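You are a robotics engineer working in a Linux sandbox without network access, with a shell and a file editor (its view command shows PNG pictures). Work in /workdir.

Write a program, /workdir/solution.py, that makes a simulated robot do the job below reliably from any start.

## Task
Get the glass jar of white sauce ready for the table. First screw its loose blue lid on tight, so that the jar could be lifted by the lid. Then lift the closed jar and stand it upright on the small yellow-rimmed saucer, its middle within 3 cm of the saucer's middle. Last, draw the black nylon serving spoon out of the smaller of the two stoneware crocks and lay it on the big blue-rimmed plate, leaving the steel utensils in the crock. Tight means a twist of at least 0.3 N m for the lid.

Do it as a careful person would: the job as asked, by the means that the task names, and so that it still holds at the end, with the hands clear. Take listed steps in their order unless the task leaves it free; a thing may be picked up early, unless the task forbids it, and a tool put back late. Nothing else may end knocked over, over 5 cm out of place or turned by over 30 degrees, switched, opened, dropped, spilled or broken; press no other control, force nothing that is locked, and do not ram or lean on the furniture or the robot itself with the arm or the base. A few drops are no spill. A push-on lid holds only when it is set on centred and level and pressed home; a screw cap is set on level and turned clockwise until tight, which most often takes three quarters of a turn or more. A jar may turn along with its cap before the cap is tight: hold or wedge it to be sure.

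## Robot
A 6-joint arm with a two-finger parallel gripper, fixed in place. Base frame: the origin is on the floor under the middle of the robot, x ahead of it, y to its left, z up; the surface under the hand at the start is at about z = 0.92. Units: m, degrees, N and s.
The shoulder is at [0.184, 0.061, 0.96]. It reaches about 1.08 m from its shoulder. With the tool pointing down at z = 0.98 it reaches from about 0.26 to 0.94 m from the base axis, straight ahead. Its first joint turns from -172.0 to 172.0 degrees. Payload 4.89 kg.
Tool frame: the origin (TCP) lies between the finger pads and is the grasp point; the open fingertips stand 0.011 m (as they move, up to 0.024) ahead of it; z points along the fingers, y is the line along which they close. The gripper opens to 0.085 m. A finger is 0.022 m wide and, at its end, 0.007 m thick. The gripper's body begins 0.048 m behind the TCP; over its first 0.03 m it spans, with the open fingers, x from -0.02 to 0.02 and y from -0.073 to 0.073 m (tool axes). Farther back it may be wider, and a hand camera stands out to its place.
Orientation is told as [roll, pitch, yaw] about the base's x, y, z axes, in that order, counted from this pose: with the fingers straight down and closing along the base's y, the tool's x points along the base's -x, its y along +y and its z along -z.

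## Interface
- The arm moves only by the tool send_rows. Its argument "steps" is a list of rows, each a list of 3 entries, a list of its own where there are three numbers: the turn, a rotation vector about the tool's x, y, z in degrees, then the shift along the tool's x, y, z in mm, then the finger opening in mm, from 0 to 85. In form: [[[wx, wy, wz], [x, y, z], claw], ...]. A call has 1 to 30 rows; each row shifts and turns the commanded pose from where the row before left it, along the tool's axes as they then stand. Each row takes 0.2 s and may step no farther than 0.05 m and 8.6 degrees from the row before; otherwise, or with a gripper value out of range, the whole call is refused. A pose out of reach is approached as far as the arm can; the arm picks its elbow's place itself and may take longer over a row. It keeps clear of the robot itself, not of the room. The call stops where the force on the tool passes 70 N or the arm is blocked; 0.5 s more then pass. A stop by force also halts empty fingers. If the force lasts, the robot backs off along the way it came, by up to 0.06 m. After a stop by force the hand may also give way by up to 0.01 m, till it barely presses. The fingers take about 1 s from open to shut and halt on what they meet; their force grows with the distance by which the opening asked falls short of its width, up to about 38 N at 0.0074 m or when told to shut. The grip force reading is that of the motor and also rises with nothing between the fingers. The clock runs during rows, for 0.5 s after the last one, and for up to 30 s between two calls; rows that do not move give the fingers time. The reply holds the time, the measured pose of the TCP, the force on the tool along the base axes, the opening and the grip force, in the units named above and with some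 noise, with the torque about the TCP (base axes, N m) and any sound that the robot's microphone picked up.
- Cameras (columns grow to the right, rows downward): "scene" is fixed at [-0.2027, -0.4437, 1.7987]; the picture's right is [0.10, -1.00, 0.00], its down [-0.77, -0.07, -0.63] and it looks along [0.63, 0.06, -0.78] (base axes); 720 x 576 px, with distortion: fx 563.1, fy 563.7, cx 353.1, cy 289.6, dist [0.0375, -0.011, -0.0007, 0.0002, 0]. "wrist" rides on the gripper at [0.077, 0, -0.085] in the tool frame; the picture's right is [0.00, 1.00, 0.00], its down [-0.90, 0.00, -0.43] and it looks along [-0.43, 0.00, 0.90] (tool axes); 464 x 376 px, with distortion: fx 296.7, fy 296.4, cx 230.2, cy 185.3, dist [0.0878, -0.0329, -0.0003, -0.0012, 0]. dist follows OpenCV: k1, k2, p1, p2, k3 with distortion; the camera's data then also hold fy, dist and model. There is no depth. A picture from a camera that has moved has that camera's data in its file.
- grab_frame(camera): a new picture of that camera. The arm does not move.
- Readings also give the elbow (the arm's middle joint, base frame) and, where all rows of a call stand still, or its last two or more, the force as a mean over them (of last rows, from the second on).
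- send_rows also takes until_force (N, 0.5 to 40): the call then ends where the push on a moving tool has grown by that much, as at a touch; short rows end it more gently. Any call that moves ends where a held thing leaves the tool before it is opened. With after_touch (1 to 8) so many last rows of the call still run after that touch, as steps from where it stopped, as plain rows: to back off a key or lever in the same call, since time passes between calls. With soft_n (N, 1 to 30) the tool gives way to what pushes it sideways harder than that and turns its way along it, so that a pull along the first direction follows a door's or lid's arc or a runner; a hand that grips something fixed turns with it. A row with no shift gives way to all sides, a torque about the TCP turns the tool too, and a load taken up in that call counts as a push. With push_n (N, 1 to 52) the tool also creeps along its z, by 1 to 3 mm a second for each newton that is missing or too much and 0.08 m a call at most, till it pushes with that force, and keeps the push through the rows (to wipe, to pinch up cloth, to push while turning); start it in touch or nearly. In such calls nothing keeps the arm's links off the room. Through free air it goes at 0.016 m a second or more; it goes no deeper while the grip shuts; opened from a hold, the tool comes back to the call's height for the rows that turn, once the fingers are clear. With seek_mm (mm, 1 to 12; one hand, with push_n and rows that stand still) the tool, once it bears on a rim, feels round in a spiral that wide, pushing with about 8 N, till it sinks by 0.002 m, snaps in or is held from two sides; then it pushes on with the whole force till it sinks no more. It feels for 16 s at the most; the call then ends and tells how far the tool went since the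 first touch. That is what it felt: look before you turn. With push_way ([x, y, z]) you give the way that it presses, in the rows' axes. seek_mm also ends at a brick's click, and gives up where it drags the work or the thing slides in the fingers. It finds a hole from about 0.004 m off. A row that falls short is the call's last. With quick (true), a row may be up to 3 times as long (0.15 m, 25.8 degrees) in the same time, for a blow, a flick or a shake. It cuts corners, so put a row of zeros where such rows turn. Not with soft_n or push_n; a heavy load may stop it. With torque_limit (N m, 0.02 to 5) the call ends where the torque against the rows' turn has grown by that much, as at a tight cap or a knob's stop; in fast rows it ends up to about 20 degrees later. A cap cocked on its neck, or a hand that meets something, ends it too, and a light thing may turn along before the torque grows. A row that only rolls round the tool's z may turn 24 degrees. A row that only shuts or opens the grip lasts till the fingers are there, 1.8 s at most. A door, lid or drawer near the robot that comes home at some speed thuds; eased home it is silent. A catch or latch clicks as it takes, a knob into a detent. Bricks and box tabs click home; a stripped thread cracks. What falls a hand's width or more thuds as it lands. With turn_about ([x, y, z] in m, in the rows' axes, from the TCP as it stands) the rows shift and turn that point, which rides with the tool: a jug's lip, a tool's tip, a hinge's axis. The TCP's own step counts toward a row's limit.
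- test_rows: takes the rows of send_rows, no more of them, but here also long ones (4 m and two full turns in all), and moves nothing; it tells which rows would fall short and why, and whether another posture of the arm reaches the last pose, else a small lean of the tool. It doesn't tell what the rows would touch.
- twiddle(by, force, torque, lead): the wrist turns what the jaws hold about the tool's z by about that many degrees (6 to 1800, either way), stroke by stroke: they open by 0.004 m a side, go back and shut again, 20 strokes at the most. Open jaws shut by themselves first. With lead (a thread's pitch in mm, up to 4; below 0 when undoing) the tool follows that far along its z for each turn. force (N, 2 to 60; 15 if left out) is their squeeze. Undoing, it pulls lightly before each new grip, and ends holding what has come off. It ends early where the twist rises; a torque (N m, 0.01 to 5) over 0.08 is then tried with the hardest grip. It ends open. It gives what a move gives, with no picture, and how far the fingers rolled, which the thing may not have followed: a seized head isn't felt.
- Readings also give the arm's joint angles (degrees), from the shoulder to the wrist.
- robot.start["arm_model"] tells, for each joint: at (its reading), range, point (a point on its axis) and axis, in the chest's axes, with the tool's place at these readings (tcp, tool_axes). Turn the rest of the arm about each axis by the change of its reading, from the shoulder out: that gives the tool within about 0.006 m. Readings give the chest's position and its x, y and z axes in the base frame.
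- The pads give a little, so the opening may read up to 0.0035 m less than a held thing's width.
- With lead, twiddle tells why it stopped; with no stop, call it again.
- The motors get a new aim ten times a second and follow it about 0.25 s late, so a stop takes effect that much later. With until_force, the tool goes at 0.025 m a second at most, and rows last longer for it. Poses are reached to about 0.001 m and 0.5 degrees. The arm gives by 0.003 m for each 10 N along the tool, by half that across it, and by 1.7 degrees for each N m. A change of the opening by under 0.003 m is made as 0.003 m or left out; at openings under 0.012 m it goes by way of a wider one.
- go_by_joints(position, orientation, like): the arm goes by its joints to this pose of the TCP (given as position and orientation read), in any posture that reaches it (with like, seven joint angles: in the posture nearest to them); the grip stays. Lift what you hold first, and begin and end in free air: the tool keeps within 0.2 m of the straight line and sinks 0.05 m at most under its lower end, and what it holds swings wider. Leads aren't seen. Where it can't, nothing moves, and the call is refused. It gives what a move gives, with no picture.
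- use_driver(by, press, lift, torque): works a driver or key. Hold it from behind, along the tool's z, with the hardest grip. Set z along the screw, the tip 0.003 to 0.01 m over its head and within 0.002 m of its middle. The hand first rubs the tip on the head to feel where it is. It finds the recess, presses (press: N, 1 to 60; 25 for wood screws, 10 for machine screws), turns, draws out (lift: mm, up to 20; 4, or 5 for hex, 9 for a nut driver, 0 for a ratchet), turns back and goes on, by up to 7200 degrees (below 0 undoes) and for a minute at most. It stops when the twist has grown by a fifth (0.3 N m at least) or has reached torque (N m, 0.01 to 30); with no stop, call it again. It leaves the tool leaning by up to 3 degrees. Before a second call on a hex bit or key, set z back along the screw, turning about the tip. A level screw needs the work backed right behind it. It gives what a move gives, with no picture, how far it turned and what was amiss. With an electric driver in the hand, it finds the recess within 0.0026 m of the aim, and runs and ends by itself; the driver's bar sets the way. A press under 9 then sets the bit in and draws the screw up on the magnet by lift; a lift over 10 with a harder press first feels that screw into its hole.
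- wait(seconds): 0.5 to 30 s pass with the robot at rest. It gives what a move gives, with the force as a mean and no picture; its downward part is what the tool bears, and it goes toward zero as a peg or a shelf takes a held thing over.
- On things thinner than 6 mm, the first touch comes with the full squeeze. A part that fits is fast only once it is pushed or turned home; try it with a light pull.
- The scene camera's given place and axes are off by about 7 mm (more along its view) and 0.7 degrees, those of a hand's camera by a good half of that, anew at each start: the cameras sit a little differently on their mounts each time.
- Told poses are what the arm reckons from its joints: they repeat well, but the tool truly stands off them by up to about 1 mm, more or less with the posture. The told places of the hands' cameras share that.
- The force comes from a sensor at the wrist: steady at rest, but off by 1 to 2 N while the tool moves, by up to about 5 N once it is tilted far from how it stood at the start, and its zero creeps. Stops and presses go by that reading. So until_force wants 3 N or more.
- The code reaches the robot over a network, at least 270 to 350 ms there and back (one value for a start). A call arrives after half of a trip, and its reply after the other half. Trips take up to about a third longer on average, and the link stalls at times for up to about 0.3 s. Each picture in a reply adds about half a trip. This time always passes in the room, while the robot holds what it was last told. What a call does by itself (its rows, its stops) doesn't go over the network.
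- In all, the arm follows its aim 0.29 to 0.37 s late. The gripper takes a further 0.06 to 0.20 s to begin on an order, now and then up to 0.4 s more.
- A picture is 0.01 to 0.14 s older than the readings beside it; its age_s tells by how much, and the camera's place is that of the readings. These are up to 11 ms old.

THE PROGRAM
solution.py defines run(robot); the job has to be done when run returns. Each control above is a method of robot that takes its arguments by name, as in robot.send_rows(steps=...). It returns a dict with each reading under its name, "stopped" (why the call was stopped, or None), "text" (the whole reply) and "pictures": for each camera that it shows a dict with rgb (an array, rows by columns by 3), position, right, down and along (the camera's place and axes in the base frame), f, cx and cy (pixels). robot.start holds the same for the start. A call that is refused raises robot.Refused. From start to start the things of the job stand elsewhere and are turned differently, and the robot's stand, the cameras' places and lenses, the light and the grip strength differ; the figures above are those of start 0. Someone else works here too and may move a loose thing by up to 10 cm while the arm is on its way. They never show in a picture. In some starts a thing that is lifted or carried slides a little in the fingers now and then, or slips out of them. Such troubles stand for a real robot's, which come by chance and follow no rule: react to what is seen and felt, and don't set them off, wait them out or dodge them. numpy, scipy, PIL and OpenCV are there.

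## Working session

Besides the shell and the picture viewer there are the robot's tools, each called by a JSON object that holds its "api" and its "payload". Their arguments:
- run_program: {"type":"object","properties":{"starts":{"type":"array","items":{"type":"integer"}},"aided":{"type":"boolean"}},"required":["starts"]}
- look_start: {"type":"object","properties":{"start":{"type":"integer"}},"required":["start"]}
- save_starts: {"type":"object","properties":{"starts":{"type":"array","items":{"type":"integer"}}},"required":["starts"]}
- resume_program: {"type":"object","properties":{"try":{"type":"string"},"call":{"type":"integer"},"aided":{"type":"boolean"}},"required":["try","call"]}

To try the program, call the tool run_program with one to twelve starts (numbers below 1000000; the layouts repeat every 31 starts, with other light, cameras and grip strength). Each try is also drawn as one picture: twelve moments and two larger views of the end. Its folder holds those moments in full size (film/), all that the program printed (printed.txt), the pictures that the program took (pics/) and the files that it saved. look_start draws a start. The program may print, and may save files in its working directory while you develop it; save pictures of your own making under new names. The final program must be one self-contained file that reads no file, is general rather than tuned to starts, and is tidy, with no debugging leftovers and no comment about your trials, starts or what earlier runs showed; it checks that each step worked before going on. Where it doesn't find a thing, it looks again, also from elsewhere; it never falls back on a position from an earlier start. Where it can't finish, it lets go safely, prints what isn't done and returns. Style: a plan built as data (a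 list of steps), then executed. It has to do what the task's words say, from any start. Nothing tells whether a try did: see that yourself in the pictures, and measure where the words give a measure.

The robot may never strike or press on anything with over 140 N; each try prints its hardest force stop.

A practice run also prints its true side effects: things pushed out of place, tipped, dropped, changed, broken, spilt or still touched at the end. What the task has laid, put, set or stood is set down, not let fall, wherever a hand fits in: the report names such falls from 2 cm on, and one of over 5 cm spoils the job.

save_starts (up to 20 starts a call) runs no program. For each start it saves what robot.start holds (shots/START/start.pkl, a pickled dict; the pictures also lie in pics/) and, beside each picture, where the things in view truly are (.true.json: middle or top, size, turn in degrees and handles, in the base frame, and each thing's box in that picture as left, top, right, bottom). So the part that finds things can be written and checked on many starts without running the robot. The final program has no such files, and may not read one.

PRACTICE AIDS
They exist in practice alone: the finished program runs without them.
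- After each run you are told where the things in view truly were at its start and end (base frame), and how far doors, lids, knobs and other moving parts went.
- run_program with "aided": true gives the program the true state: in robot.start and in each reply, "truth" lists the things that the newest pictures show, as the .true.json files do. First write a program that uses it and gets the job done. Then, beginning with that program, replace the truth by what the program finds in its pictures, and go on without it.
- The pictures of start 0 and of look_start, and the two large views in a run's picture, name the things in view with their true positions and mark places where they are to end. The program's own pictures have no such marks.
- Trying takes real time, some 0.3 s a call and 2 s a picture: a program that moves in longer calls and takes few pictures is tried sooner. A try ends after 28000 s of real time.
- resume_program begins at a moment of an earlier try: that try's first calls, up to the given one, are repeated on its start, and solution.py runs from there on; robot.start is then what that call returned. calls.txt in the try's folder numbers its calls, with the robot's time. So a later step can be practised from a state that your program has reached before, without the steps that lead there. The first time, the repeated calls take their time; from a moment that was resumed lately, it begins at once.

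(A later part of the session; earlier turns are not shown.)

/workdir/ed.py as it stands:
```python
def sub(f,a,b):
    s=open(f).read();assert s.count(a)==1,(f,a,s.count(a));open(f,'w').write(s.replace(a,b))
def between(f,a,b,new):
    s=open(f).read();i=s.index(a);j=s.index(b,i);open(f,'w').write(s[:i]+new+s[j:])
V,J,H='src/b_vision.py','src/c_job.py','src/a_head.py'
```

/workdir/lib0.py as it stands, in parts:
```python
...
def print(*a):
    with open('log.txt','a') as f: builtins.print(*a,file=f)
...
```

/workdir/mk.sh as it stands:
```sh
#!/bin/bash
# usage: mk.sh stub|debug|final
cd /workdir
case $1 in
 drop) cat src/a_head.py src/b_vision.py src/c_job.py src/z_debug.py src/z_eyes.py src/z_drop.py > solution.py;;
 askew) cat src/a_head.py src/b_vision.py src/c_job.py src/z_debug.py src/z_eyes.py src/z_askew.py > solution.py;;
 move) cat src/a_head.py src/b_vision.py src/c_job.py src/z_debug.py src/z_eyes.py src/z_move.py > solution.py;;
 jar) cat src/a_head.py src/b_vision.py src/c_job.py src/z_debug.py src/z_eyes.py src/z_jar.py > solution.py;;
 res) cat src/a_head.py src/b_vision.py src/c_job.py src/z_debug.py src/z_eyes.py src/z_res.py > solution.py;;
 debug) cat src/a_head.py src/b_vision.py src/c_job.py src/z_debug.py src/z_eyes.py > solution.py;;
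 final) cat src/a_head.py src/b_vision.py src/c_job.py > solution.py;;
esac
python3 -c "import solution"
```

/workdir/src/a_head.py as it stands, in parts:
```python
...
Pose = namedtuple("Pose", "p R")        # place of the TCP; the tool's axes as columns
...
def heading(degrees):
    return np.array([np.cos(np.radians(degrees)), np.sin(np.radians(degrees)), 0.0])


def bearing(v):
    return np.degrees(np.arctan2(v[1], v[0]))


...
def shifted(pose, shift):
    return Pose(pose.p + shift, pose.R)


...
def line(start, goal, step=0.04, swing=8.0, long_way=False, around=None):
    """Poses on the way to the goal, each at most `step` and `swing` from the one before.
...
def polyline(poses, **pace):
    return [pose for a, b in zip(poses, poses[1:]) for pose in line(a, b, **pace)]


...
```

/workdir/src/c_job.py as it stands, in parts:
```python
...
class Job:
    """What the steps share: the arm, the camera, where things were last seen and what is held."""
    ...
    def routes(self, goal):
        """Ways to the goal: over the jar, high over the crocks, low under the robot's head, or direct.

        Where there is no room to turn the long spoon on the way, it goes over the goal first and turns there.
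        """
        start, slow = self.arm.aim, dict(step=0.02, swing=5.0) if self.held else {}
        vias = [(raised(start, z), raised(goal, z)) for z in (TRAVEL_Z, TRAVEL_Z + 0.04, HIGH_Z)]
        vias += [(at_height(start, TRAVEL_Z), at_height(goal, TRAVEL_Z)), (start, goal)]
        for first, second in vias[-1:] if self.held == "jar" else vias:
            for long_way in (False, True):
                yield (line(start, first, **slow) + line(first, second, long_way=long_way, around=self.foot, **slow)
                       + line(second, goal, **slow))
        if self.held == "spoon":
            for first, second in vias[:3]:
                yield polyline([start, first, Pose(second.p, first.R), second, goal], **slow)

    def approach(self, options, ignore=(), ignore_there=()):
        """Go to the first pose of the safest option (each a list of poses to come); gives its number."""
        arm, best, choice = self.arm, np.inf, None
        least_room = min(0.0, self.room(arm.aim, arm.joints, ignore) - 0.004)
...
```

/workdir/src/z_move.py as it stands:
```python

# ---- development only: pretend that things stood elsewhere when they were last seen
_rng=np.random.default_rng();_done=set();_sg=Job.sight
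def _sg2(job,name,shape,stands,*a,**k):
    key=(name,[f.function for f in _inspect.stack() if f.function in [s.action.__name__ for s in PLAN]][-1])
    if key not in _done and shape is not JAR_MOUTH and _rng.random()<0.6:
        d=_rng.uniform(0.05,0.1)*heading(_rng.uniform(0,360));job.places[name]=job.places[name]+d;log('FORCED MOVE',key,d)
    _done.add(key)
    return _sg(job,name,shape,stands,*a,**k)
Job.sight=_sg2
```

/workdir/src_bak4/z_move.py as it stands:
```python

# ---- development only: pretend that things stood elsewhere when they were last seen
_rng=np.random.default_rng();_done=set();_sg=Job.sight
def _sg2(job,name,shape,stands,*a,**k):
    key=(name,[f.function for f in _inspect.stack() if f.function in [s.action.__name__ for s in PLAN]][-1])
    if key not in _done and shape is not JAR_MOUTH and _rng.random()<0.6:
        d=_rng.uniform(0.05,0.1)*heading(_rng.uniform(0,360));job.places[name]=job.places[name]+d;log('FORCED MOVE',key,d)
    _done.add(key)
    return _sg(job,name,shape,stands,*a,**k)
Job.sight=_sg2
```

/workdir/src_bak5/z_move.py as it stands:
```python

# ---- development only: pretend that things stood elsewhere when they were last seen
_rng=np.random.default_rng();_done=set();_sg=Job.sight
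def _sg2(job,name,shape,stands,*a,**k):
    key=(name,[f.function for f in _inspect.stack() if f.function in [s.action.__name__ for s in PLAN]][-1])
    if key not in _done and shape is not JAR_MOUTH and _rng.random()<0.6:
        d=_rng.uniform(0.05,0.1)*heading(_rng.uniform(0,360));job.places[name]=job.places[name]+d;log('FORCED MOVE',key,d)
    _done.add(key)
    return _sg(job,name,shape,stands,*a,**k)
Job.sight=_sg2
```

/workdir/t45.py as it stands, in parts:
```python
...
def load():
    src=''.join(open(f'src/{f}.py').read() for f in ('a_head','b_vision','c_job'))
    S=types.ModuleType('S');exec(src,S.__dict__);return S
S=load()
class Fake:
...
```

{"api": "run_program", "payload": {"starts": [429,26], "aided": true}}

```text
start 429: the program ran to its end; ended at 10 s after 18 calls; force stops 0; side effects: none; picture: runs/052_start429/film.png
truly, at the start (base frame, m): jar of pasta sauce middle [0.279, -0.419, 0.999], turned -116.0 degrees; saucer middle [0.269, -0.803, 0.929], turned -146.0 degrees; serving spoon middle [0.579, -0.661, 1.077], turned -130.0 degrees; dinner plate middle [0.427, -0.198, 0.932], turned -54.0 degrees; lid middle [0.195, -0.371, 0.927], turned 135.0 degrees
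truly, at the end (base frame, m): jar of pasta sauce middle [0.279, -0.419, 0.999], turned -116.0 degrees; saucer middle [0.269, -0.803, 0.929], turned -146.0 degrees; serving spoon middle [0.579, -0.661, 1.077], turned -130.0 degrees; dinner plate middle [0.427, -0.198, 0.932], turned -54.0 degrees; spatula middle [0.749, -0.484, 1.07], turned 29.0 degrees
[-115.3   -2.7    0.    78.9   76.2   90.  -115.3] [-0.0156 -0.4741  1.2365] -21.960330866445524
home -> would fall short: row 1, 2, 3, 4, 5, 6, 7, 8, 9, 10, 11, 12,
(0.04, 0) -> every row is in reach
  then home -> every row is in reach
  then stand -> would fall short: row 7, 8, 9, 10, 11, 12, 13, 14, 15, 16, 1
(0.04, 0.04) -> would fall short: row 1, 2, 3 (row 1: the arm would meet the
  then home -> would fall short: row 1, 2, 3, 4, 5, 6, 7, 8, 9, 10, 11, 12,
  then stand -> would fall short: row 1, 2, 3, 4, 5, 6, 7, 8, 9, 10, 11, 12,
(0.08, 0) -> every row is in reach
  then home -> every row is in reach
  then stand -> every row is in reach
(0.08, 0.08) -> would fall short: row 1, 2, 3, 4, 5, 6 (row 1: the arm would
  then home -> would fall short: row 1, 2, 3, 4, 5, 6, 7, 8, 9, 10, 11, 12,
  then stand -> would fall short: row 1, 2, 3, 4, 5, 6, 7, 8, 9, 10, 11, 12,
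(0.12, 0.08) -> would fall short: row 1, 2, 3, 4, 5, 6, 7, 8 (row 1: the arm
  then home -> would fall short: row 1, 7, 8, 9 (row 1: the arm would meet 
  then stand -> would fall short: row 1, 6, 7, 8 (row 1: the arm would meet 
[-38.7  -4.2   0.   75.1  71.1  90.3 -17. ] None

start 26: the program ran to its end; ended at 10 s after 18 calls; force stops 0; side effects: none; picture: runs/052_start26/film.png
truly, at the start (base frame, m): jar of pasta sauce middle [0.279, -0.419, 0.999], turned -116.0 degrees; saucer middle [0.269, -0.803, 0.929], turned -146.0 degrees; serving spoon middle [0.579, -0.661, 1.077], turned -130.0 degrees; dinner plate middle [0.427, -0.198, 0.932], turned -54.0 degrees; lid middle [0.195, -0.371, 0.927], turned 135.0 degrees
truly, at the end (base frame, m): jar of pasta sauce middle [0.279, -0.419, 0.999], turned -116.0 degrees; saucer middle [0.269, -0.803, 0.929], turned -146.0 degrees; serving spoon middle [0.579, -0.661, 1.077], turned -130.0 degrees; dinner plate middle [0.427, -0.198, 0.932], turned -54.0 degrees; spatula middle [0.749, -0.484, 1.07], turned 29.0 degrees
[-112.7   -3.9    0.    84.5   80.6   90.  -112.7] [ 0.0067 -0.4744  1.2059] -22.397031296986288
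home -> every row is in reach
(0.04, 0) -> every row is in reach
  then home -> every row is in reach
  then stand -> every row is in reach
(0.04, 0.04) -> would fall short: row 1, 2, 3 (row 1: the arm would meet the
  then home -> would fall short: row 1, 2, 3 (row 1: the arm would meet the
  then stand -> would fall short: row 1, 2, 3 (row 1: the arm would meet the
(0.08, 0) -> every row is in reach
  then home -> every row is in reach
  then stand -> every row is in reach
(0.08, 0.08) -> would fall short: row 1, 2, 3, 4, 5, 6 (row 1: the arm would
  then home -> would fall short: row 1, 2, 3, 4, 5, 6 (row 1: the arm would
  then stand -> would fall short: row 1, 2, 3, 4, 5, 6, 7, 8, 9, 10, 11, 12,
(0.12, 0.08) -> would fall short: row 1, 2, 3, 4, 5, 6, 7, 8 (row 1: the arm
  then home -> would fall short: row 1, 2, 3, 4, 5, 6, 7, 8 (row 1: the arm
  then stand -> would fall short: row 1, 2, 3, 4, 5, 6, 7, 8, 9, 10, 11, 12,
[-39.3  -3.9   0.   74.8  70.6  90.  -16.8] None
```

```bash
cd /workdir && cat > /tmp/e4.py <<'EOF'
from ed import *
sub(J,'''        Where there is no room to turn the long spoon on the way, it goes over the goal first and turns there.
        """
''','''        Where there is no room to turn the long spoon on the way, it goes over the goal first and turns there.
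        An arm that is hemmed in under the robot's head stretches out a little first.
        """
''')
sub(J,'''                yield polyline([start, first, Pose(second.p, first.R), second, goal], **slow)
''','''                yield polyline([start, first, Pose(second.p, first.R), second, goal], **slow)
        if not self.held:
            clear = shifted(start, 0.08 * heading(bearing(start.p - self.foot)))
            yield line(start, clear) + line(clear, goal, around=self.foot)
''')
EOF
PYTHONPATH=. python3 /tmp/e4.py; ./mk.sh debug
```

```text
(no output)
```

{"api": "save_starts", "payload": {"starts": [1018,1049,1080,1111,1142,1173,1204,1235,1266,1297,1000,1001,1002,1003,1004,1005,1006,1007,1008,1009]}}

```text
shots/1018: start.pkl, pics/000_scene.true.json, pics/000_wrist.true.json
shots/1049: start.pkl, pics/000_scene.true.json, pics/000_wrist.true.json
shots/1080: start.pkl, pics/000_scene.true.json, pics/000_wrist.true.json
shots/1111: start.pkl, pics/000_scene.true.json, pics/000_wrist.true.json
shots/1142: start.pkl, pics/000_scene.true.json, pics/000_wrist.true.json
shots/1173: start.pkl, pics/000_scene.true.json, pics/000_wrist.true.json
shots/1204: start.pkl, pics/000_scene.true.json, pics/000_wrist.true.json
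shots/1235: start.pkl, pics/000_scene.true.json, pics/000_wrist.true.json
shots/1266: start.pkl, pics/000_scene.true.json, pics/000_wrist.true.json
shots/1297: start.pkl, pics/000_scene.true.json, pics/000_wrist.true.json
shots/1000: start.pkl, pics/000_scene.true.json, pics/000_wrist.true.json
shots/1001: start.pkl, pics/000_scene.true.json, pics/000_wrist.true.json
shots/1002: start.pkl, pics/000_scene.true.json, pics/000_wrist.true.json
shots/1003: start.pkl, pics/000_scene.true.json, pics/000_wrist.true.json
shots/1004: start.pkl, pics/000_scene.true.json, pics/000_wrist.true.json
shots/1005: start.pkl, pics/000_scene.true.json, pics/000_wrist.true.json
shots/1006: start.pkl, pics/000_scene.true.json, pics/000_wrist.true.json
shots/1007: start.pkl, pics/000_scene.true.json, pics/000_wrist.true.json
shots/1008: start.pkl, pics/000_scene.true.json, pics/000_wrist.true.json
shots/1009: start.pkl, pics/000_scene.true.json, pics/000_wrist.true.json
```

```bash
cd /workdir && python3 - <<'EOF'
import pickle,glob,numpy as np
R=[]
for d in glob.glob('shots/*/start.pkl'):
    n=int(d.split('/')[1]);s=pickle.load(open(d,'rb'));R.append((n%31,n,s['position'],s['joint angles'],s['orientation']))
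for r in sorted(R): print(r[0],r[1],np.round(r[2],2),np.round(r[3]).astype(int),r[4] if any(r[4]) else '')
EOF
```

```text
0 0 [ 0.32 -0.22  1.32] [-64 -17   0  76  59  90 -64] 
1 1 [ 0.37 -0.33  1.23] [-64  -7   0  84  77  90 -64] 
2 2 [-0.09 -0.55  1.2 ] [-118   52    0    2  235  -90   62] [-0.1, 0.0, 0.0]
3 3 [ 0.05 -0.47  1.21] [-107   -5    0   85   81   90 -107] [-0.1, 0.1, 0.0]
4 4 [0.51 0.14 1.23] [ 0 -4  0 81 77 90  0] 
5 5 [ 0.44 -0.25  1.25] [-50  -5   0  78  73  90 -50] [-0.1, 0.0, 0.0]
6 6 [ 0.37 -0.11  1.33] [-43 -18   0  77  59  90 -43] 
7 7 [ 0.44 -0.16  1.24] [-42 -11   0  85  74  90 -42] 
8 8 [ 0.45 -0.26  1.25] [-51  -4   0  77  74  90 -51] [-0.1, -0.1, 0.0]
8 1000 [ 0.19 -0.43  1.21] [-90  -7   0  88  80  90 -90] [-0.2, -0.1, 0.1]
9 9 [ 0.32 -0.22  1.29] [-64 -19   0  83  64  90 -64] 
9 1001 [ 0.44 -0.35  1.26] [-58   3   0  70  73  90 -58] 
10 10 [ 0.18 -0.44  1.21] [-92  -7   0  87  80  90 -92] [-0.3, 0.0, 0.0]
10 1002 [ 0.45 -0.19  1.26] [-44  -8   0  80  72  90 -44] [0.1, 0.0, 0.1]
11 11 [ 0.28 -0.38  1.32] [-77  -4   0  67  63  90 -77] 
11 1003 [ 0.13 -0.46  1.21] [-98  -6   0  86  80  90 -98] [0.2, -0.1, -0.1]
12 12 [ 0.27 -0.37  1.26] [-79 -10   0  82  72  90 -79] 
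12 1004 [ 0.46 -0.14  1.24] [-38 -10   0  84  74  90 -38] [0.0, -0.1, -0.2]
13 13 [ 0.34 -0.18  1.31] [-56 -18   0  79  61  90 -56] 
13 1005 [ 0.44 -0.17  1.25] [-43 -10   0  83  73  90 -43] 
14 14 [-0.03 -0.48  1.25] [-116   -1    0   75   74   90 -116] [0.0, 0.1, 0.0]
14 1006 [ 0.41 -0.25  1.28] [-54  -9   0  78  69  90 -54] [0.0, -0.1, 0.0]
15 15 [ 0.28 -0.39  1.32] [-79  -4   0  66  63  90 -79] [0.0, -0.2, -0.1]
15 1007 [ 0.43 -0.36  1.24] [-59   2   0  73  75  90 -59] 
16 16 [ 0.19 -0.39  1.25] [-91 -12   0  85  73  90 -91] [-0.1, 0.0, 0.0]
16 1008 [ 0.21 -0.38  1.33] [-88  -7   0  68  61  90 -88] 
17 17 [ 0.45 -0.34  1.26] [-56   3   0  69  72  90 -56] 
17 1009 [ 0.4  -0.36  1.23] [-62  -1   0  78  77  90 -62] [0.1, 0.1, 0.0]
18 18 [ 0.2  -0.39  1.21] [-88 -12   0  92  79  90 -88] [0.1, 0.1, 0.0]
19 19 [ 0.33 -0.34  1.32] [-69  -5   0  69  64  90 -69] [-0.1, 0.0, -0.1]
20 20 [ 0.17 -0.5   1.21] [-92   1   0  80  81  90 -92] [0.1, 0.0, -0.1]
21 21 [ 0.29 -0.37  1.25] [-76  -8   0  82  74  90 -76] 
22 22 [-0.01 -0.47  1.21] [-114   -4    0   84   81   90 -114] [-0.1, 0.0, 0.0]
23 23 [ 0.37 -0.12  1.32] [-45 -18   0  77  59  90 -45] 
24 24 [ 0.17 -0.47  1.21] [-93  -3   0  84  81  90 -93] 
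25 25 [ 0.29 -0.25  1.33] [-70 -16   0  74  58  90 -70] [-0.1, 0.0, 0.0]
26 26 [ 0.01 -0.47  1.21] [-113   -4    0   84   81   90 -113] 
26 1018 [ 0.44 -0.08  1.27] [-33 -14   0  83  69  90 -33] 
26 1049 [ 0.48 -0.3   1.25] [-51   2   0  72  74  90 -51] 
26 1080 [ 0.04 -0.5   1.21] [-108   -1    0   82   81   90 -108] 
26 1111 [ 0.34 -0.2   1.32] [-59 -18   0  78  60  90 -59] [0.0, 0.1, 0.0]
26 1142 [ 0.23 -0.31  1.33] [-84 -15   0  74  60  90 -84] [-0.1, 0.0, -0.1]
26 1173 [ 0.33 -0.36  1.25] [-70  -6   0  81  74  90 -70] [-0.1, -0.1, -0.1]
26 1204 [ 0.07 -0.52  1.21] [-104    2    0   79   81   90 -104] 
26 1235 [ 0.27 -0.44  1.23] [-80  -1   0  78  77  90 -80] 
26 1266 [ 0.44 -0.13  1.24] [-39 -14   0  88  74  90 -39] [-0.1, -0.1, 0.0]
26 1297 [ 0.36 -0.31  1.29] [-64  -7   0  74  67  90 -64] 
27 27 [ 0.49 -0.19  1.23] [-40  -4   0  81  77  90 -40] [-0.1, -0.1, 0.0]
28 28 [ 0.46 -0.13  1.25] [-36 -11   0  84  73  90 -36] 
28 338 [ 0.31 -0.24  1.31] [-67 -18   0  79  61  90 -67] 
29 29 [ 0.31 -0.23  1.33] [-66 -16   0  74  58  90 -66] 
30 30 [ 0.35 -0.32  1.23] [-65 -10   0  86  77  90 -65] 
```

{"api": "save_starts", "payload": {"starts": [2000,2001,2002,2003,2004,2005,2006,2007,2008,2009,2010,2011,2012,2013,2014,2015,2016,2017,2018,2019]}}

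```text
shots/2000: start.pkl, pics/000_scene.true.json, pics/000_wrist.true.json
shots/2001: start.pkl, pics/000_scene.true.json, pics/000_wrist.true.json
shots/2002: start.pkl, pics/000_scene.true.json, pics/000_wrist.true.json
shots/2003: start.pkl, pics/000_scene.true.json, pics/000_wrist.true.json
shots/2004: start.pkl, pics/000_scene.true.json, pics/000_wrist.true.json
shots/2005: start.pkl, pics/000_scene.true.json, pics/000_wrist.true.json
shots/2006: start.pkl, pics/000_scene.true.json, pics/000_wrist.true.json
shots/2007: start.pkl, pics/000_scene.true.json, pics/000_wrist.true.json
shots/2008: start.pkl, pics/000_scene.true.json, pics/000_wrist.true.json
shots/2009: start.pkl, pics/000_scene.true.json, pics/000_wrist.true.json
shots/2010: start.pkl, pics/000_scene.true.json, pics/000_wrist.true.json
shots/2011: start.pkl, pics/000_scene.true.json, pics/000_wrist.true.json
shots/2012: start.pkl, pics/000_scene.true.json, pics/000_wrist.true.json
shots/2013: start.pkl, pics/000_scene.true.json, pics/000_wrist.true.json
shots/2014: start.pkl, pics/000_scene.true.json, pics/000_wrist.true.json
shots/2015: start.pkl, pics/000_scene.true.json, pics/000_wrist.true.json
shots/2016: start.pkl, pics/000_scene.true.json, pics/000_wrist.true.json
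shots/2017: start.pkl, pics/000_scene.true.json, pics/000_wrist.true.json
shots/2018: start.pkl, pics/000_scene.true.json, pics/000_wrist.true.json
shots/2019: start.pkl, pics/000_scene.true.json, pics/000_wrist.true.json
```

{"api": "save_starts", "payload": {"starts": [2020,2021,2022,2023,2024,2025,2026,2027,2028,2029,2030,2031,2032,2033,2034,2035,2036,2037,2038,2039]}}

```text
shots/2020: start.pkl, pics/000_scene.true.json, pics/000_wrist.true.json
shots/2021: start.pkl, pics/000_scene.true.json, pics/000_wrist.true.json
shots/2022: start.pkl, pics/000_scene.true.json, pics/000_wrist.true.json
shots/2023: start.pkl, pics/000_scene.true.json, pics/000_wrist.true.json
shots/2024: start.pkl, pics/000_scene.true.json, pics/000_wrist.true.json
shots/2025: start.pkl, pics/000_scene.true.json, pics/000_wrist.true.json
shots/2026: start.pkl, pics/000_scene.true.json, pics/000_wrist.true.json
shots/2027: start.pkl, pics/000_scene.true.json, pics/000_wrist.true.json
shots/2028: start.pkl, pics/000_scene.true.json, pics/000_wrist.true.json
shots/2029: start.pkl, pics/000_scene.true.json, pics/000_wrist.true.json
shots/2030: start.pkl, pics/000_scene.true.json, pics/000_wrist.true.json
shots/2031: start.pkl, pics/000_scene.true.json, pics/000_wrist.true.json
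shots/2032: start.pkl, pics/000_scene.true.json, pics/000_wrist.true.json
shots/2033: start.pkl, pics/000_scene.true.json, pics/000_wrist.true.json
shots/2034: start.pkl, pics/000_scene.true.json, pics/000_wrist.true.json
shots/2035: start.pkl, pics/000_scene.true.json, pics/000_wrist.true.json
shots/2036: start.pkl, pics/000_scene.true.json, pics/000_wrist.true.json
shots/2037: start.pkl, pics/000_scene.true.json, pics/000_wrist.true.json
shots/2038: start.pkl, pics/000_scene.true.json, pics/000_wrist.true.json
shots/2039: start.pkl, pics/000_scene.true.json, pics/000_wrist.true.json
```

{"api": "save_starts", "payload": {"starts": [2040,2041,2042,2043,2044,2045,2046,2047,2048,2049,2050,2051,2052,2053,2054,2055,2056,2057,2058,2059]}}

```text
shots/2040: start.pkl, pics/000_scene.true.json, pics/000_wrist.true.json
shots/2041: start.pkl, pics/000_scene.true.json, pics/000_wrist.true.json
shots/2042: start.pkl, pics/000_scene.true.json, pics/000_wrist.true.json
shots/2043: start.pkl, pics/000_scene.true.json, pics/000_wrist.true.json
shots/2044: start.pkl, pics/000_scene.true.json, pics/000_wrist.true.json
shots/2045: start.pkl, pics/000_scene.true.json, pics/000_wrist.true.json
shots/2046: start.pkl, pics/000_scene.true.json, pics/000_wrist.true.json
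shots/2047: start.pkl, pics/000_scene.true.json, pics/000_wrist.true.json
shots/2048: start.pkl, pics/000_scene.true.json, pics/000_wrist.true.json
shots/2049: start.pkl, pics/000_scene.true.json, pics/000_wrist.true.json
shots/2050: start.pkl, pics/000_scene.true.json, pics/000_wrist.true.json
shots/2051: start.pkl, pics/000_scene.true.json, pics/000_wrist.true.json
shots/2052: start.pkl, pics/000_scene.true.json, pics/000_wrist.true.json
shots/2053: start.pkl, pics/000_scene.true.json, pics/000_wrist.true.json
shots/2054: start.pkl, pics/000_scene.true.json, pics/000_wrist.true.json
shots/2055: start.pkl, pics/000_scene.true.json, pics/000_wrist.true.json
shots/2056: start.pkl, pics/000_scene.true.json, pics/000_wrist.true.json
shots/2057: start.pkl, pics/000_scene.true.json, pics/000_wrist.true.json
shots/2058: start.pkl, pics/000_scene.true.json, pics/000_wrist.true.json
shots/2059: start.pkl, pics/000_scene.true.json, pics/000_wrist.true.json
```

{"api": "save_starts", "payload": {"starts": [2060,2061,2062,2063,2064,2065,2066,2067,2068,2069,2070,2071,2072,2073,2074,2075,2076,2077,2078,2079]}}

```text
shots/2060: start.pkl, pics/000_scene.true.json, pics/000_wrist.true.json
shots/2061: start.pkl, pics/000_scene.true.json, pics/000_wrist.true.json
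shots/2062: start.pkl, pics/000_scene.true.json, pics/000_wrist.true.json
shots/2063: start.pkl, pics/000_scene.true.json, pics/000_wrist.true.json
shots/2064: start.pkl, pics/000_scene.true.json, pics/000_wrist.true.json
shots/2065: start.pkl, pics/000_scene.true.json, pics/000_wrist.true.json
shots/2066: start.pkl, pics/000_scene.true.json, pics/000_wrist.true.json
shots/2067: start.pkl, pics/000_scene.true.json, pics/000_wrist.true.json
shots/2068: start.pkl, pics/000_scene.true.json, pics/000_wrist.true.json
shots/2069: start.pkl, pics/000_scene.true.json, pics/000_wrist.true.json
shots/2070: start.pkl, pics/000_scene.true.json, pics/000_wrist.true.json
shots/2071: start.pkl, pics/000_scene.true.json, pics/000_wrist.true.json
shots/2072: start.pkl, pics/000_scene.true.json, pics/000_wrist.true.json
shots/2073: start.pkl, pics/000_scene.true.json, pics/000_wrist.true.json
shots/2074: start.pkl, pics/000_scene.true.json, pics/000_wrist.true.json
shots/2075: start.pkl, pics/000_scene.true.json, pics/000_wrist.true.json
shots/2076: start.pkl, pics/000_scene.true.json, pics/000_wrist.true.json
shots/2077: start.pkl, pics/000_scene.true.json, pics/000_wrist.true.json
shots/2078: start.pkl, pics/000_scene.true.json, pics/000_wrist.true.json
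shots/2079: start.pkl, pics/000_scene.true.json, pics/000_wrist.true.json
```

{"api": "save_starts", "payload": {"starts": [2080,2081,2082,2083,2084,2085,2086,2087,2088,2089,2090,2091,2092,2093,2094,2095,2096,2097,2098,2099]}}

```text
shots/2080: start.pkl, pics/000_scene.true.json, pics/000_wrist.true.json
shots/2081: start.pkl, pics/000_scene.true.json, pics/000_wrist.true.json
shots/2082: start.pkl, pics/000_scene.true.json, pics/000_wrist.true.json
shots/2083: start.pkl, pics/000_scene.true.json, pics/000_wrist.true.json
shots/2084: start.pkl, pics/000_scene.true.json, pics/000_wrist.true.json
shots/2085: start.pkl, pics/000_scene.true.json, pics/000_wrist.true.json
shots/2086: start.pkl, pics/000_scene.true.json, pics/000_wrist.true.json
shots/2087: start.pkl, pics/000_scene.true.json, pics/000_wrist.true.json
shots/2088: start.pkl, pics/000_scene.true.json, pics/000_wrist.true.json
shots/2089: start.pkl, pics/000_scene.true.json, pics/000_wrist.true.json
shots/2090: start.pkl, pics/000_scene.true.json, pics/000_wrist.true.json
shots/2091: start.pkl, pics/000_scene.true.json, pics/000_wrist.true.json
shots/2092: start.pkl, pics/000_scene.true.json, pics/000_wrist.true.json
shots/2093: start.pkl, pics/000_scene.true.json, pics/000_wrist.true.json
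shots/2094: start.pkl, pics/000_scene.true.json, pics/000_wrist.true.json
shots/2095: start.pkl, pics/000_scene.true.json, pics/000_wrist.true.json
shots/2096: start.pkl, pics/000_scene.true.json, pics/000_wrist.true.json
shots/2097: start.pkl, pics/000_scene.true.json, pics/000_wrist.true.json
shots/2098: start.pkl, pics/000_scene.true.json, pics/000_wrist.true.json
shots/2099: start.pkl, pics/000_scene.true.json, pics/000_wrist.true.json
```

{"api": "save_starts", "payload": {"starts": [2100,2101,2102,2103,2104,2105,2106,2107,2108,2109,2110,2111,2112,2113,2114,2115,2116,2117,2118,2119]}}

```text
shots/2100: start.pkl, pics/000_scene.true.json, pics/000_wrist.true.json
shots/2101: start.pkl, pics/000_scene.true.json, pics/000_wrist.true.json
shots/2102: start.pkl, pics/000_scene.true.json, pics/000_wrist.true.json
shots/2103: start.pkl, pics/000_scene.true.json, pics/000_wrist.true.json
shots/2104: start.pkl, pics/000_scene.true.json, pics/000_wrist.true.json
shots/2105: start.pkl, pics/000_scene.true.json, pics/000_wrist.true.json
shots/2106: start.pkl, pics/000_scene.true.json, pics/000_wrist.true.json
shots/2107: start.pkl, pics/000_scene.true.json, pics/000_wrist.true.json
shots/2108: start.pkl, pics/000_scene.true.json, pics/000_wrist.true.json
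shots/2109: start.pkl, pics/000_scene.true.json, pics/000_wrist.true.json
shots/2110: start.pkl, pics/000_scene.true.json, pics/000_wrist.true.json
shots/2111: start.pkl, pics/000_scene.true.json, pics/000_wrist.true.json
shots/2112: start.pkl, pics/000_scene.true.json, pics/000_wrist.true.json
shots/2113: start.pkl, pics/000_scene.true.json, pics/000_wrist.true.json
shots/2114: start.pkl, pics/000_scene.true.json, pics/000_wrist.true.json
shots/2115: start.pkl, pics/000_scene.true.json, pics/000_wrist.true.json
shots/2116: start.pkl, pics/000_scene.true.json, pics/000_wrist.true.json
shots/2117: start.pkl, pics/000_scene.true.json, pics/000_wrist.true.json
shots/2118: start.pkl, pics/000_scene.true.json, pics/000_wrist.true.json
shots/2119: start.pkl, pics/000_scene.true.json, pics/000_wrist.true.json
```

```bash
cd /workdir && python3 - <<'EOF'
import pickle,glob,numpy as np
R=[]
for d in glob.glob('shots/*/start.pkl'):
    n=int(d.split('/')[1]);s=pickle.load(open(d,'rb'));R.append((n%31,n,s['position'],s['joint angles'],s['orientation'],s['pictures']['scene']['position']))
print(len(R))
for r in sorted(R,key=lambda r:r[3][0]):
    q=r[3]
    if q[0]<-103 or q[0]>-25 or not 50<q[3]<100 or abs(q[5]-90)>5 or q[1]<-19 or q[1]>8 or r[2][2]<1.19 or r[2][2]>1.34 or max(map(abs,r[4]))>2: print(r[0],r[1],np.round(r[2],2),np.round(q).astype(int))
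from t45 import *
wb=[]
for r in R:
    j=S.Job(Fake(r[1]));wb.append((round(j.work_bearing),r[1],r[0]))
wb.sort();print(wb[:6],wb[-6:])
EOF
```

```text
172
2 2 [-0.09 -0.55  1.2 ] [-118   52    0    2  235  -90   62]
22 2099 [-0.1  -0.64  1.33] [-116   39    0    5   45   90 -116]
14 14 [-0.03 -0.48  1.25] [-116   -1    0   75   74   90 -116]
20 2097 [-0.01 -0.47  1.21] [-115   -4    0   84   81   90 -115]
22 22 [-0.01 -0.47  1.21] [-114   -4    0   84   81   90 -114]
29 2106 [-0.04 -0.56  1.26] [-114   11    0   59   70   90 -114]
20 2035 [-0.08 -0.64  1.33] [-114   40    0    2   43   90 -114]
4 2112 [-0.01 -0.51  1.21] [-113    1    0   80   81   90 -113]
26 2103 [-0.03 -0.56  1.21] [-113    9    0   71   80   90 -113]
28 2012 [ 0.01 -0.47  1.21] [-113   -4    0   84   81   90 -113]
26 26 [ 0.01 -0.47  1.21] [-113   -4    0   84   81   90 -113]
17 2063 [ 0.01 -0.47  1.21] [-112   -4    0   85   80   90 -112]
13 2090 [ 0.04 -0.47  1.21] [-109   -4    0   85   81   90 -109]
1 2078 [ 0.05 -0.47  1.21] [-108   -5    0   85   81   90 -108]
26 1080 [ 0.04 -0.5   1.21] [-108   -1    0   82   81   90 -108]
3 3 [ 0.05 -0.47  1.21] [-107   -5    0   85   81   90 -107]
9 2086 [ 0.04 -0.52  1.25] [-107    4    0   71   74   90 -107]
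22 2037 [ 0.08 -0.47  1.21] [-105   -5    0   86   80   90 -105]
21 2036 [ 0.08 -0.47  1.21] [-104   -5    0   86   80   90 -104]
26 1204 [ 0.07 -0.52  1.21] [-104    2    0   79   81   90 -104]
0 2108 [ 0.09 -0.47  1.21] [-104   -5    0   86   80   90 -104]
11 2119 [ 0.37 -0.13  1.3 ] [-46 -20   0  81  62  90 -46]
3 2018 [ 0.37 -0.1   1.29] [-42 -21   0  85  64  90 -42]
16 2000 [ 0.38 -0.09  1.32] [-39 -19   0  79  60  90 -39]
28 2105 [ 0.38 -0.08  1.31] [-39 -20   0  81  62  90 -39]
7 2053 [ 0.38 -0.08  1.31] [-37 -20   0  80  61  90 -37]
21 2005 [ 0.38 -0.07  1.29] [-37 -21   0  84  63  90 -37]
19 2034 [ 0.38 -0.07  1.29] [-36 -21   0  85  64  90 -36]
1 2047 [ 0.48 -0.03  1.27] [-23 -10   0  80  70  90 -23]
11 2026 [ 0.44 -0.01  1.27] [-22 -15   0  84  69  90 -22]
21 2067 [ 0.47 -0.01  1.28] [-20 -10   0  78  68  90 -20]
4 4 [0.51 0.14 1.23] [ 0 -4  0 81 77 90  0]
22 2006 [0.51 0.14 1.23] [ 1 -4  0 81 77 90  1]
26 2072 [0.51 0.16 1.23] [ 3 -3  0 80 77 90  3]
[(-73, 4, 4), (-73, 2006, 22), (-72, 28, 28), (-72, 2050, 4), (-71, 338, 28), (-71, 2099, 22)] [(-23, 2053, 7), (-22, 26, 26), (-22, 2022, 7), (-16, 1080, 26), (-14, 2021, 6), (-3, 2103, 26)]
```

{"api": "run_program", "payload": {"starts": [2099,2035,2106,2097,2103,2006,2072,2021,1080,2018,429,2012], "aided": true}}

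```text
start 2099: the program ran to its end; ended at 358 s after 316 calls; force stops 0; side effects: none; picture: runs/060_start2099/film.png
truly, at the start (base frame, m): jar of pasta sauce middle [0.362, -0.458, 0.999], turned -22.0 degrees; saucer middle [0.206, -0.713, 0.929], turned 38.0 degrees; serving spoon middle [0.579, -0.661, 1.077], turned -130.0 degrees; dinner plate middle [0.449, -0.22, 0.932], turned 62.0 degrees; lid middle [0.037, -0.528, 0.927], turned 135.0 degrees
truly, at the end (base frame, m): jar of pasta sauce middle [0.207, -0.714, 1.006], turned -59.0 degrees; saucer middle [0.206, -0.713, 0.929], turned 38.0 degrees; serving spoon middle [0.423, -0.204, 0.948], turned -26.0 degrees; dinner plate middle [0.449, -0.22, 0.932], turned 62.0 degrees; spatula middle [0.749, -0.484, 1.069], turned 29.0 degrees; slotted turner middle [0.707, -0.545, 1.092], turned -150.0 degrees; slotted turner middle [0.565, -0.611, 1.073], turned 116.0 degrees; big stoneware crock middle [0.734, -0.515, 1.023], turned 135.0 degrees; serving spoon middle [0.611, -0.619, 1.064], turned 0.0 degrees; small stoneware crock middle [0.588, -0.631, 1.016], turned 135.0 degrees
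truly, parts that move: blind cord pull turns from -1 (shut) to 40 (open) degrees: 0 at the start, 0 to 0 on the way, 0 at the end; hot tap turns from 0 (shut) to 80 (open) degrees: 0 at the start, 0 to 0 on the way, 0 at the end; tap spout turns from -45 (shut) to 45 (open) degrees: 0 at the start, 0 to 0 on the way, 0 at the end
Done: the closed jar stands on the saucer and the black spoon lies on the plate.

start 2035: the program ran to its end; ended at 376 s after 294 calls; force stops 0; side effects: none; picture: runs/060_start2035/film.png
truly, at the start (base frame, m): jar of pasta sauce middle [0.21, -0.48, 0.999], turned -37.0 degrees; saucer middle [0.327, -0.773, 0.929], turned -67.0 degrees; serving spoon middle [0.649, -0.732, 1.077], turned -130.0 degrees; dinner plate middle [0.474, -0.293, 0.932], turned 134.0 degrees; lid middle [0.101, -0.606, 0.927], turned 135.0 degrees
truly, at the end (base frame, m): jar of pasta sauce middle [0.328, -0.775, 1.006], turned -52.0 degrees; saucer middle [0.327, -0.773, 0.929], turned -67.0 degrees; serving spoon middle [0.451, -0.282, 0.948], turned -32.0 degrees; dinner plate middle [0.474, -0.294, 0.932], turned 134.0 degrees; spatula middle [0.82, -0.555, 1.069], turned 29.0 degrees; slotted turner middle [0.635, -0.682, 1.073], turned 116.0 degrees; slotted turner middle [0.779, -0.618, 1.092], turned -149.0 degrees; big stoneware crock middle [0.805, -0.585, 1.023], turned 135.0 degrees; serving spoon middle [0.682, -0.69, 1.064], turned -1.0 degrees; small stoneware crock middle [0.659, -0.701, 1.016], turned 135.0 degrees
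Done: the closed jar stands on the saucer and the black spoon lies on the plate.

start 2106: the program ran to its end; ended at 325 s after 180 calls; force stops 0; side effects: none; picture: runs/060_start2106/film.png
truly, at the start (base frame, m): jar of pasta sauce middle [0.293, -0.453, 0.999], turned -74.0 degrees; saucer middle [0.437, -0.734, 0.929], turned 65.0 degrees; serving spoon middle [0.685, -0.696, 1.077], turned -130.0 degrees; dinner plate middle [0.559, -0.353, 0.932], turned -120.0 degrees; lid middle [0.205, -0.502, 0.927], turned 135.0 degrees
truly, at the end (base frame, m): jar of pasta sauce middle [0.436, -0.734, 1.006], turned -87.0 degrees; saucer middle [0.437, -0.734, 0.929], turned 65.0 degrees; serving spoon middle [0.523, -0.333, 0.948], turned -22.0 degrees; dinner plate middle [0.559, -0.353, 0.932], turned -120.0 degrees; slotted turner middle [0.67, -0.646, 1.074], turned 114.0 degrees; slotted turner middle [0.814, -0.582, 1.092], turned -149.0 degrees; spatula middle [0.855, -0.52, 1.069], turned 29.0 degrees; serving spoon middle [0.718, -0.657, 1.063], turned -2.0 degrees; big stoneware crock middle [0.84, -0.55, 1.023], turned 135.0 degrees; small stoneware crock middle [0.694, -0.666, 1.016], turned 135.0 degrees; lid middle [0.436, -0.734, 1.082], turned -148.0 degrees; poppy mug middle [0.824, -0.591, 1.473], turned -133.0 degrees; poppy mug middle [0.719, -0.697, 1.473], turned -135.0 degrees
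Done: the closed jar stands on the saucer and the black spoon lies on the plate.

start 2097: the program ran to its end; ended at 297 s after 175 calls; force stops 0; side effects: none; picture: runs/060_start2097/film.png
truly, at the start (base frame, m): jar of pasta sauce middle [0.21, -0.48, 0.999], turned -37.0 degrees; saucer middle [0.327, -0.773, 0.929], turned -67.0 degrees; serving spoon middle [0.649, -0.732, 1.077], turned -130.0 degrees; dinner plate middle [0.474, -0.293, 0.932], turned 134.0 degrees; lid middle [0.101, -0.606, 0.927], turned 135.0 degrees
truly, at the end (base frame, m): jar of pasta sauce middle [0.327, -0.773, 1.006], turned -51.0 degrees; saucer middle [0.327, -0.773, 0.929], turned -67.0 degrees; serving spoon middle [0.449, -0.278, 0.948], turned -32.0 degrees; dinner plate middle [0.474, -0.293, 0.932], turned 134.0 degrees; slotted turner middle [0.636, -0.681, 1.073], turned 116.0 degrees; spatula middle [0.82, -0.555, 1.07], turned 29.0 degrees; slotted turner middle [0.777, -0.614, 1.092], turned -151.0 degrees; serving spoon middle [0.681, -0.688, 1.064], turned 1.0 degrees; big stoneware crock middle [0.805, -0.586, 1.023], turned 135.0 degrees; small stoneware crock middle [0.659, -0.701, 1.016], turned 135.0 degrees
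Done: the closed jar stands on the saucer and the black spoon lies on the plate.

start 2103: the program ran to its end; ended at 360 s after 207 calls; force stops 0; side effects: none; picture: runs/060_start2103/film.png
truly, at the start (base frame, m): jar of pasta sauce middle [0.279, -0.419, 0.999], turned -116.0 degrees; saucer middle [0.269, -0.803, 0.929], turned -146.0 degrees; serving spoon middle [0.579, -0.661, 1.077], turned -130.0 degrees; dinner plate middle [0.427, -0.198, 0.932], turned -54.0 degrees; lid middle [0.195, -0.371, 0.927], turned 135.0 degrees
truly, at the end (base frame, m): jar of pasta sauce middle [0.27, -0.805, 1.006], turned -142.0 degrees; saucer middle [0.269, -0.803, 0.929], turned -146.0 degrees; serving spoon middle [0.408, -0.185, 0.948], turned -23.0 degrees; dinner plate middle [0.427, -0.198, 0.932], turned -54.0 degrees; spatula middle [0.749, -0.484, 1.069], turned 29.0 degrees; slotted turner middle [0.708, -0.546, 1.092], turned -150.0 degrees; slotted turner middle [0.564, -0.611, 1.073], turned 115.0 degrees; big stoneware crock middle [0.734, -0.515, 1.023], turned 135.0 degrees; serving spoon middle [0.611, -0.619, 1.064], turned -1.0 degrees
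truly, parts that move: sink-side top drawer slides from 0 (shut) to 420 (open) mm: 0 at the start, 0 to 0 on the way, 0 at the end; hot tap turns from 0 (shut) to 80 (open) degrees: 0 at the start, 0 to 0 on the way, 0 at the end; blind cord pull turns from -1 (shut) to 40 (open) degrees: 0 at the start, 0 to 0 on the way, 0 at the end; tap spout turns from -45 (shut) to 45 (open) degrees: 0 at the start, 0 to 0 on the way, 0 at the end
Done: the closed jar stands on the saucer and the black spoon lies on the plate.

start 2006: the program ran to its end; ended at 343 s after 269 calls; force stops 0; side effects: none; picture: runs/060_start2006/film.png
truly, at the start (base frame, m): jar of pasta sauce middle [0.362, -0.458, 0.999], turned -21.0 degrees; saucer middle [0.206, -0.713, 0.929], turned 38.0 degrees; serving spoon middle [0.579, -0.661, 1.077], turned -130.0 degrees; dinner plate middle [0.449, -0.22, 0.932], turned 62.0 degrees
truly, at the end (base frame, m): jar of pasta sauce middle [0.205, -0.713, 1.006], turned -57.0 degrees; saucer middle [0.206, -0.713, 0.929], turned 38.0 degrees; serving spoon middle [0.404, -0.202, 0.946], turned -22.0 degrees; dinner plate middle [0.449, -0.22, 0.932], turned 62.0 degrees; spatula middle [0.749, -0.484, 1.07], turned 29.0 degrees; slotted turner middle [0.708, -0.546, 1.091], turned -150.0 degrees; slotted turner middle [0.569, -0.612, 1.073], turned 112.0 degrees; big stoneware crock middle [0.734, -0.515, 1.023], turned 135.0 degrees; serving spoon middle [0.615, -0.624, 1.064], turned -5.0 degrees; small stoneware crock middle [0.591, -0.634, 1.016], turned 131.0 degrees
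truly, parts that move: hot tap turns from 0 (shut) to 80 (open) degrees: 0 at the start, 0 to 0 on the way, 0 at the end; tap spout turns from -45 (shut) to 45 (open) degrees: 0 at the start, 0 to 0 on the way, 0 at the end; blind cord pull turns from -1 (shut) to 40 (open) degrees: 0 at the start, 0 to 0 on the way, 0 at the end
Done: the closed jar stands on the saucer and the black spoon lies on the plate.

start 2072: the program ran to its end; ended at 316 s after 184 calls; force stops 0; side effects: none; picture: runs/060_start2072/film.png
truly, at the start (base frame, m): jar of pasta sauce middle [0.279, -0.419, 0.999], turned -116.0 degrees; saucer middle [0.269, -0.803, 0.929], turned -146.0 degrees; serving spoon middle [0.579, -0.661, 1.077], turned -130.0 degrees; dinner plate middle [0.427, -0.198, 0.932], turned -54.0 degrees
truly, at the end (base frame, m): jar of pasta sauce middle [0.27, -0.805, 1.006], turned -141.0 degrees; saucer middle [0.269, -0.803, 0.929], turned -146.0 degrees; serving spoon middle [0.405, -0.185, 0.948], turned -26.0 degrees; dinner plate middle [0.427, -0.198, 0.932], turned -54.0 degrees; spatula middle [0.749, -0.484, 1.069], turned 29.0 degrees; slotted turner middle [0.708, -0.547, 1.092], turned -149.0 degrees; slotted turner middle [0.564, -0.611, 1.073], turned 116.0 degrees; big stoneware crock middle [0.734, -0.515, 1.023], turned 135.0 degrees; serving spoon middle [0.612, -0.62, 1.064], turned -1.0 degrees
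truly, parts that move: sink-side top drawer slides from 0 (shut) to 420 (open) mm: 0 at the start, 0 to 0 on the way, 0 at the end; blind cord pull turns from -1 (shut) to 40 (open) degrees: 0 at the start, 0 to 0 on the way, 0 at the end
Done: the closed jar stands on the saucer and the black spoon lies on the plate.

start 2021: the program ran to its end; ended at 295 s after 159 calls; force stops 0; side effects: none; picture: runs/060_start2021/film.png
truly, at the start (base frame, m): jar of pasta sauce middle [0.453, -0.373, 0.999], turned -92.0 degrees; saucer middle [0.185, -0.516, 0.929], turned -62.0 degrees; serving spoon middle [0.685, -0.626, 1.077], turned -130.0 degrees; dinner plate middle [0.544, -0.137, 0.932], turned 133.0 degrees; lid middle [0.277, -0.359, 0.927], turned 135.0 degrees
truly, at the end (base frame, m): jar of pasta sauce middle [0.185, -0.518, 1.006], turned -153.0 degrees; saucer middle [0.185, -0.516, 0.929], turned -62.0 degrees; serving spoon middle [0.517, -0.128, 0.948], turned -9.0 degrees; dinner plate middle [0.544, -0.137, 0.932], turned 133.0 degrees; spatula middle [0.855, -0.449, 1.069], turned 29.0 degrees; slotted turner middle [0.813, -0.51, 1.092], turned -150.0 degrees; big stoneware crock middle [0.84, -0.479, 1.023], turned 135.0 degrees; slotted turner middle [0.671, -0.575, 1.073], turned 116.0 degrees
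truly, parts that move: blind cord pull turns from -1 (shut) to 40 (open) degrees: 0 at the start, 0 to 0 on the way, 0 at the end
Done: the closed jar stands on the saucer and the black spoon lies on the plate.

start 1080: the program ran to its end; ended at 372 s after 204 calls; force stops 0; side effects: none; picture: runs/060_start1080/film.png
truly, at the start (base frame, m): jar of pasta sauce middle [0.279, -0.419, 0.999], turned -116.0 degrees; saucer middle [0.269, -0.803, 0.929], turned -146.0 degrees; serving spoon middle [0.579, -0.661, 1.077], turned -130.0 degrees; dinner plate middle [0.427, -0.198, 0.932], turned -54.0 degrees; lid middle [0.195, -0.371, 0.927], turned 135.0 degrees
truly, at the end (base frame, m): jar of pasta sauce middle [0.269, -0.804, 1.006], turned -141.0 degrees; saucer middle [0.269, -0.803, 0.929], turned -146.0 degrees; serving spoon middle [0.387, -0.174, 0.947], turned -22.0 degrees; dinner plate middle [0.427, -0.198, 0.932], turned -54.0 degrees; spatula middle [0.749, -0.484, 1.069], turned 29.0 degrees; slotted turner middle [0.707, -0.545, 1.092], turned -150.0 degrees; slotted turner middle [0.564, -0.611, 1.073], turned 115.0 degrees; big stoneware crock middle [0.734, -0.515, 1.023], turned 135.0 degrees; serving spoon middle [0.612, -0.62, 1.064], turned -1.0 degrees
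truly, parts that move: sink-side top drawer slides from 0 (shut) to 420 (open) mm: 0 at the start, 0 to 0 on the way, 0 at the end; hot tap turns from 0 (shut) to 80 (open) degrees: 0 at the start, 0 to 0 on the way, 0 at the end; blind cord pull turns from -1 (shut) to 40 (open) degrees: 0 at the start, 0 to 0 on the way, 0 at the end; tap spout turns from -45 (shut) to 45 (open) degrees: 0 at the start, 0 to 0 on the way, 0 at the end
lift the jar: the held thing slipped out of the fingers
Done: the closed jar stands on the saucer and the black spoon lies on the plate.

start 2018: the program ran to its end; ended at 280 s after 176 calls; force stops 0; side effects: none; picture: runs/060_start2018/film.png
truly, at the start (base frame, m): jar of pasta sauce middle [0.333, -0.466, 0.999], turned -122.0 degrees; saucer middle [0.132, -0.674, 0.929], turned 73.0 degrees; serving spoon middle [0.614, -0.626, 1.077], turned -130.0 degrees; dinner plate middle [0.518, -0.199, 0.932], turned 51.0 degrees
truly, at the end (base frame, m): jar of pasta sauce middle [0.133, -0.675, 1.006], turned -174.0 degrees; saucer middle [0.132, -0.674, 0.929], turned 73.0 degrees; serving spoon middle [0.493, -0.185, 0.948], turned -30.0 degrees; dinner plate middle [0.518, -0.199, 0.932], turned 51.0 degrees; spatula middle [0.784, -0.449, 1.07], turned 29.0 degrees; slotted turner middle [0.741, -0.507, 1.092], turned -152.0 degrees; slotted turner middle [0.6, -0.575, 1.074], turned 115.0 degrees; big stoneware crock middle [0.769, -0.479, 1.023], turned 135.0 degrees; serving spoon middle [0.647, -0.585, 1.063], turned -2.0 degrees; small stoneware crock middle [0.624, -0.595, 1.016], turned 135.0 degrees
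truly, parts that move: sink-side top drawer slides from 0 (shut) to 420 (open) mm: 0 at the start, 0 to 0 on the way, 0 at the end; blind cord pull turns from -1 (shut) to 40 (open) degrees: 0 at the start, 0 to 0 on the way, 0 at the end
Done: the closed jar stands on the saucer and the black spoon lies on the plate.

start 429: the program ran to its end; ended at 336 s after 190 calls; force stops 0; side effects: none; picture: runs/060_start429/film.png
truly, at the start (base frame, m): jar of pasta sauce middle [0.279, -0.419, 0.999], turned -116.0 degrees; saucer middle [0.269, -0.803, 0.929], turned -146.0 degrees; serving spoon middle [0.579, -0.661, 1.077], turned -130.0 degrees; dinner plate middle [0.427, -0.198, 0.932], turned -54.0 degrees; lid middle [0.195, -0.371, 0.927], turned 135.0 degrees
truly, at the end (base frame, m): jar of pasta sauce middle [0.269, -0.804, 1.006], turned -139.0 degrees; saucer middle [0.269, -0.803, 0.929], turned -146.0 degrees; serving spoon middle [0.383, -0.181, 0.946], turned -20.0 degrees; dinner plate middle [0.427, -0.198, 0.932], turned -54.0 degrees; spatula middle [0.749, -0.484, 1.07], turned 29.0 degrees; slotted turner middle [0.707, -0.546, 1.092], turned -150.0 degrees; slotted turner middle [0.565, -0.611, 1.073], turned 115.0 degrees; big stoneware crock middle [0.734, -0.515, 1.023], turned 135.0 degrees; serving spoon middle [0.611, -0.619, 1.064], turned 0.0 degrees
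truly, parts that move: sink-side top drawer slides from 0 (shut) to 420 (open) mm: 0 at the start, 0 to 0 on the way, 0 at the end; blind cord pull turns from -1 (shut) to 40 (open) degrees: 0 at the start, 0 to 0 on the way, 0 at the end
Done: the closed jar stands on the saucer and the black spoon lies on the plate.

start 2012: the program ran to its end; ended at 479 s after 289 calls; force stops 0; side effects: none; picture: runs/060_start2012/film.png
truly, at the start (base frame, m): jar of pasta sauce middle [0.566, -0.429, 0.999], turned -145.0 degrees; saucer middle [0.306, -0.661, 0.929], turned -93.0 degrees; serving spoon middle [0.579, -0.661, 1.077], turned -130.0 degrees; dinner plate middle [0.426, -0.239, 0.932], turned 120.0 degrees; lid middle [0.206, -0.359, 0.927], turned 135.0 degrees
truly, at the end (base frame, m): jar of pasta sauce middle [0.307, -0.663, 1.006], turned -167.0 degrees; saucer middle [0.306, -0.661, 0.929], turned -93.0 degrees; serving spoon middle [0.396, -0.223, 0.948], turned -30.0 degrees; dinner plate middle [0.426, -0.239, 0.932], turned 120.0 degrees; spatula middle [0.749, -0.484, 1.069], turned 29.0 degrees; slotted turner middle [0.707, -0.545, 1.092], turned -151.0 degrees; big stoneware crock middle [0.734, -0.515, 1.023], turned 135.0 degrees; serving spoon middle [0.611, -0.618, 1.064], turned 1.0 degrees; small stoneware crock middle [0.588, -0.631, 1.016], turned 135.0 degrees; lid middle [0.307, -0.663, 1.082], turned 126.0 degrees
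truly, parts that move: sink-side top drawer slides from 0 (shut) to 420 (open) mm: 0 at the start, 0 to 0 on the way, 0 at the end; hot tap turns from 0 (shut) to 80 (open) degrees: 0 at the start, 0 to 0 on the way, 0 at the end
Done: the closed jar stands on the saucer and the black spoon lies on the plate.
```

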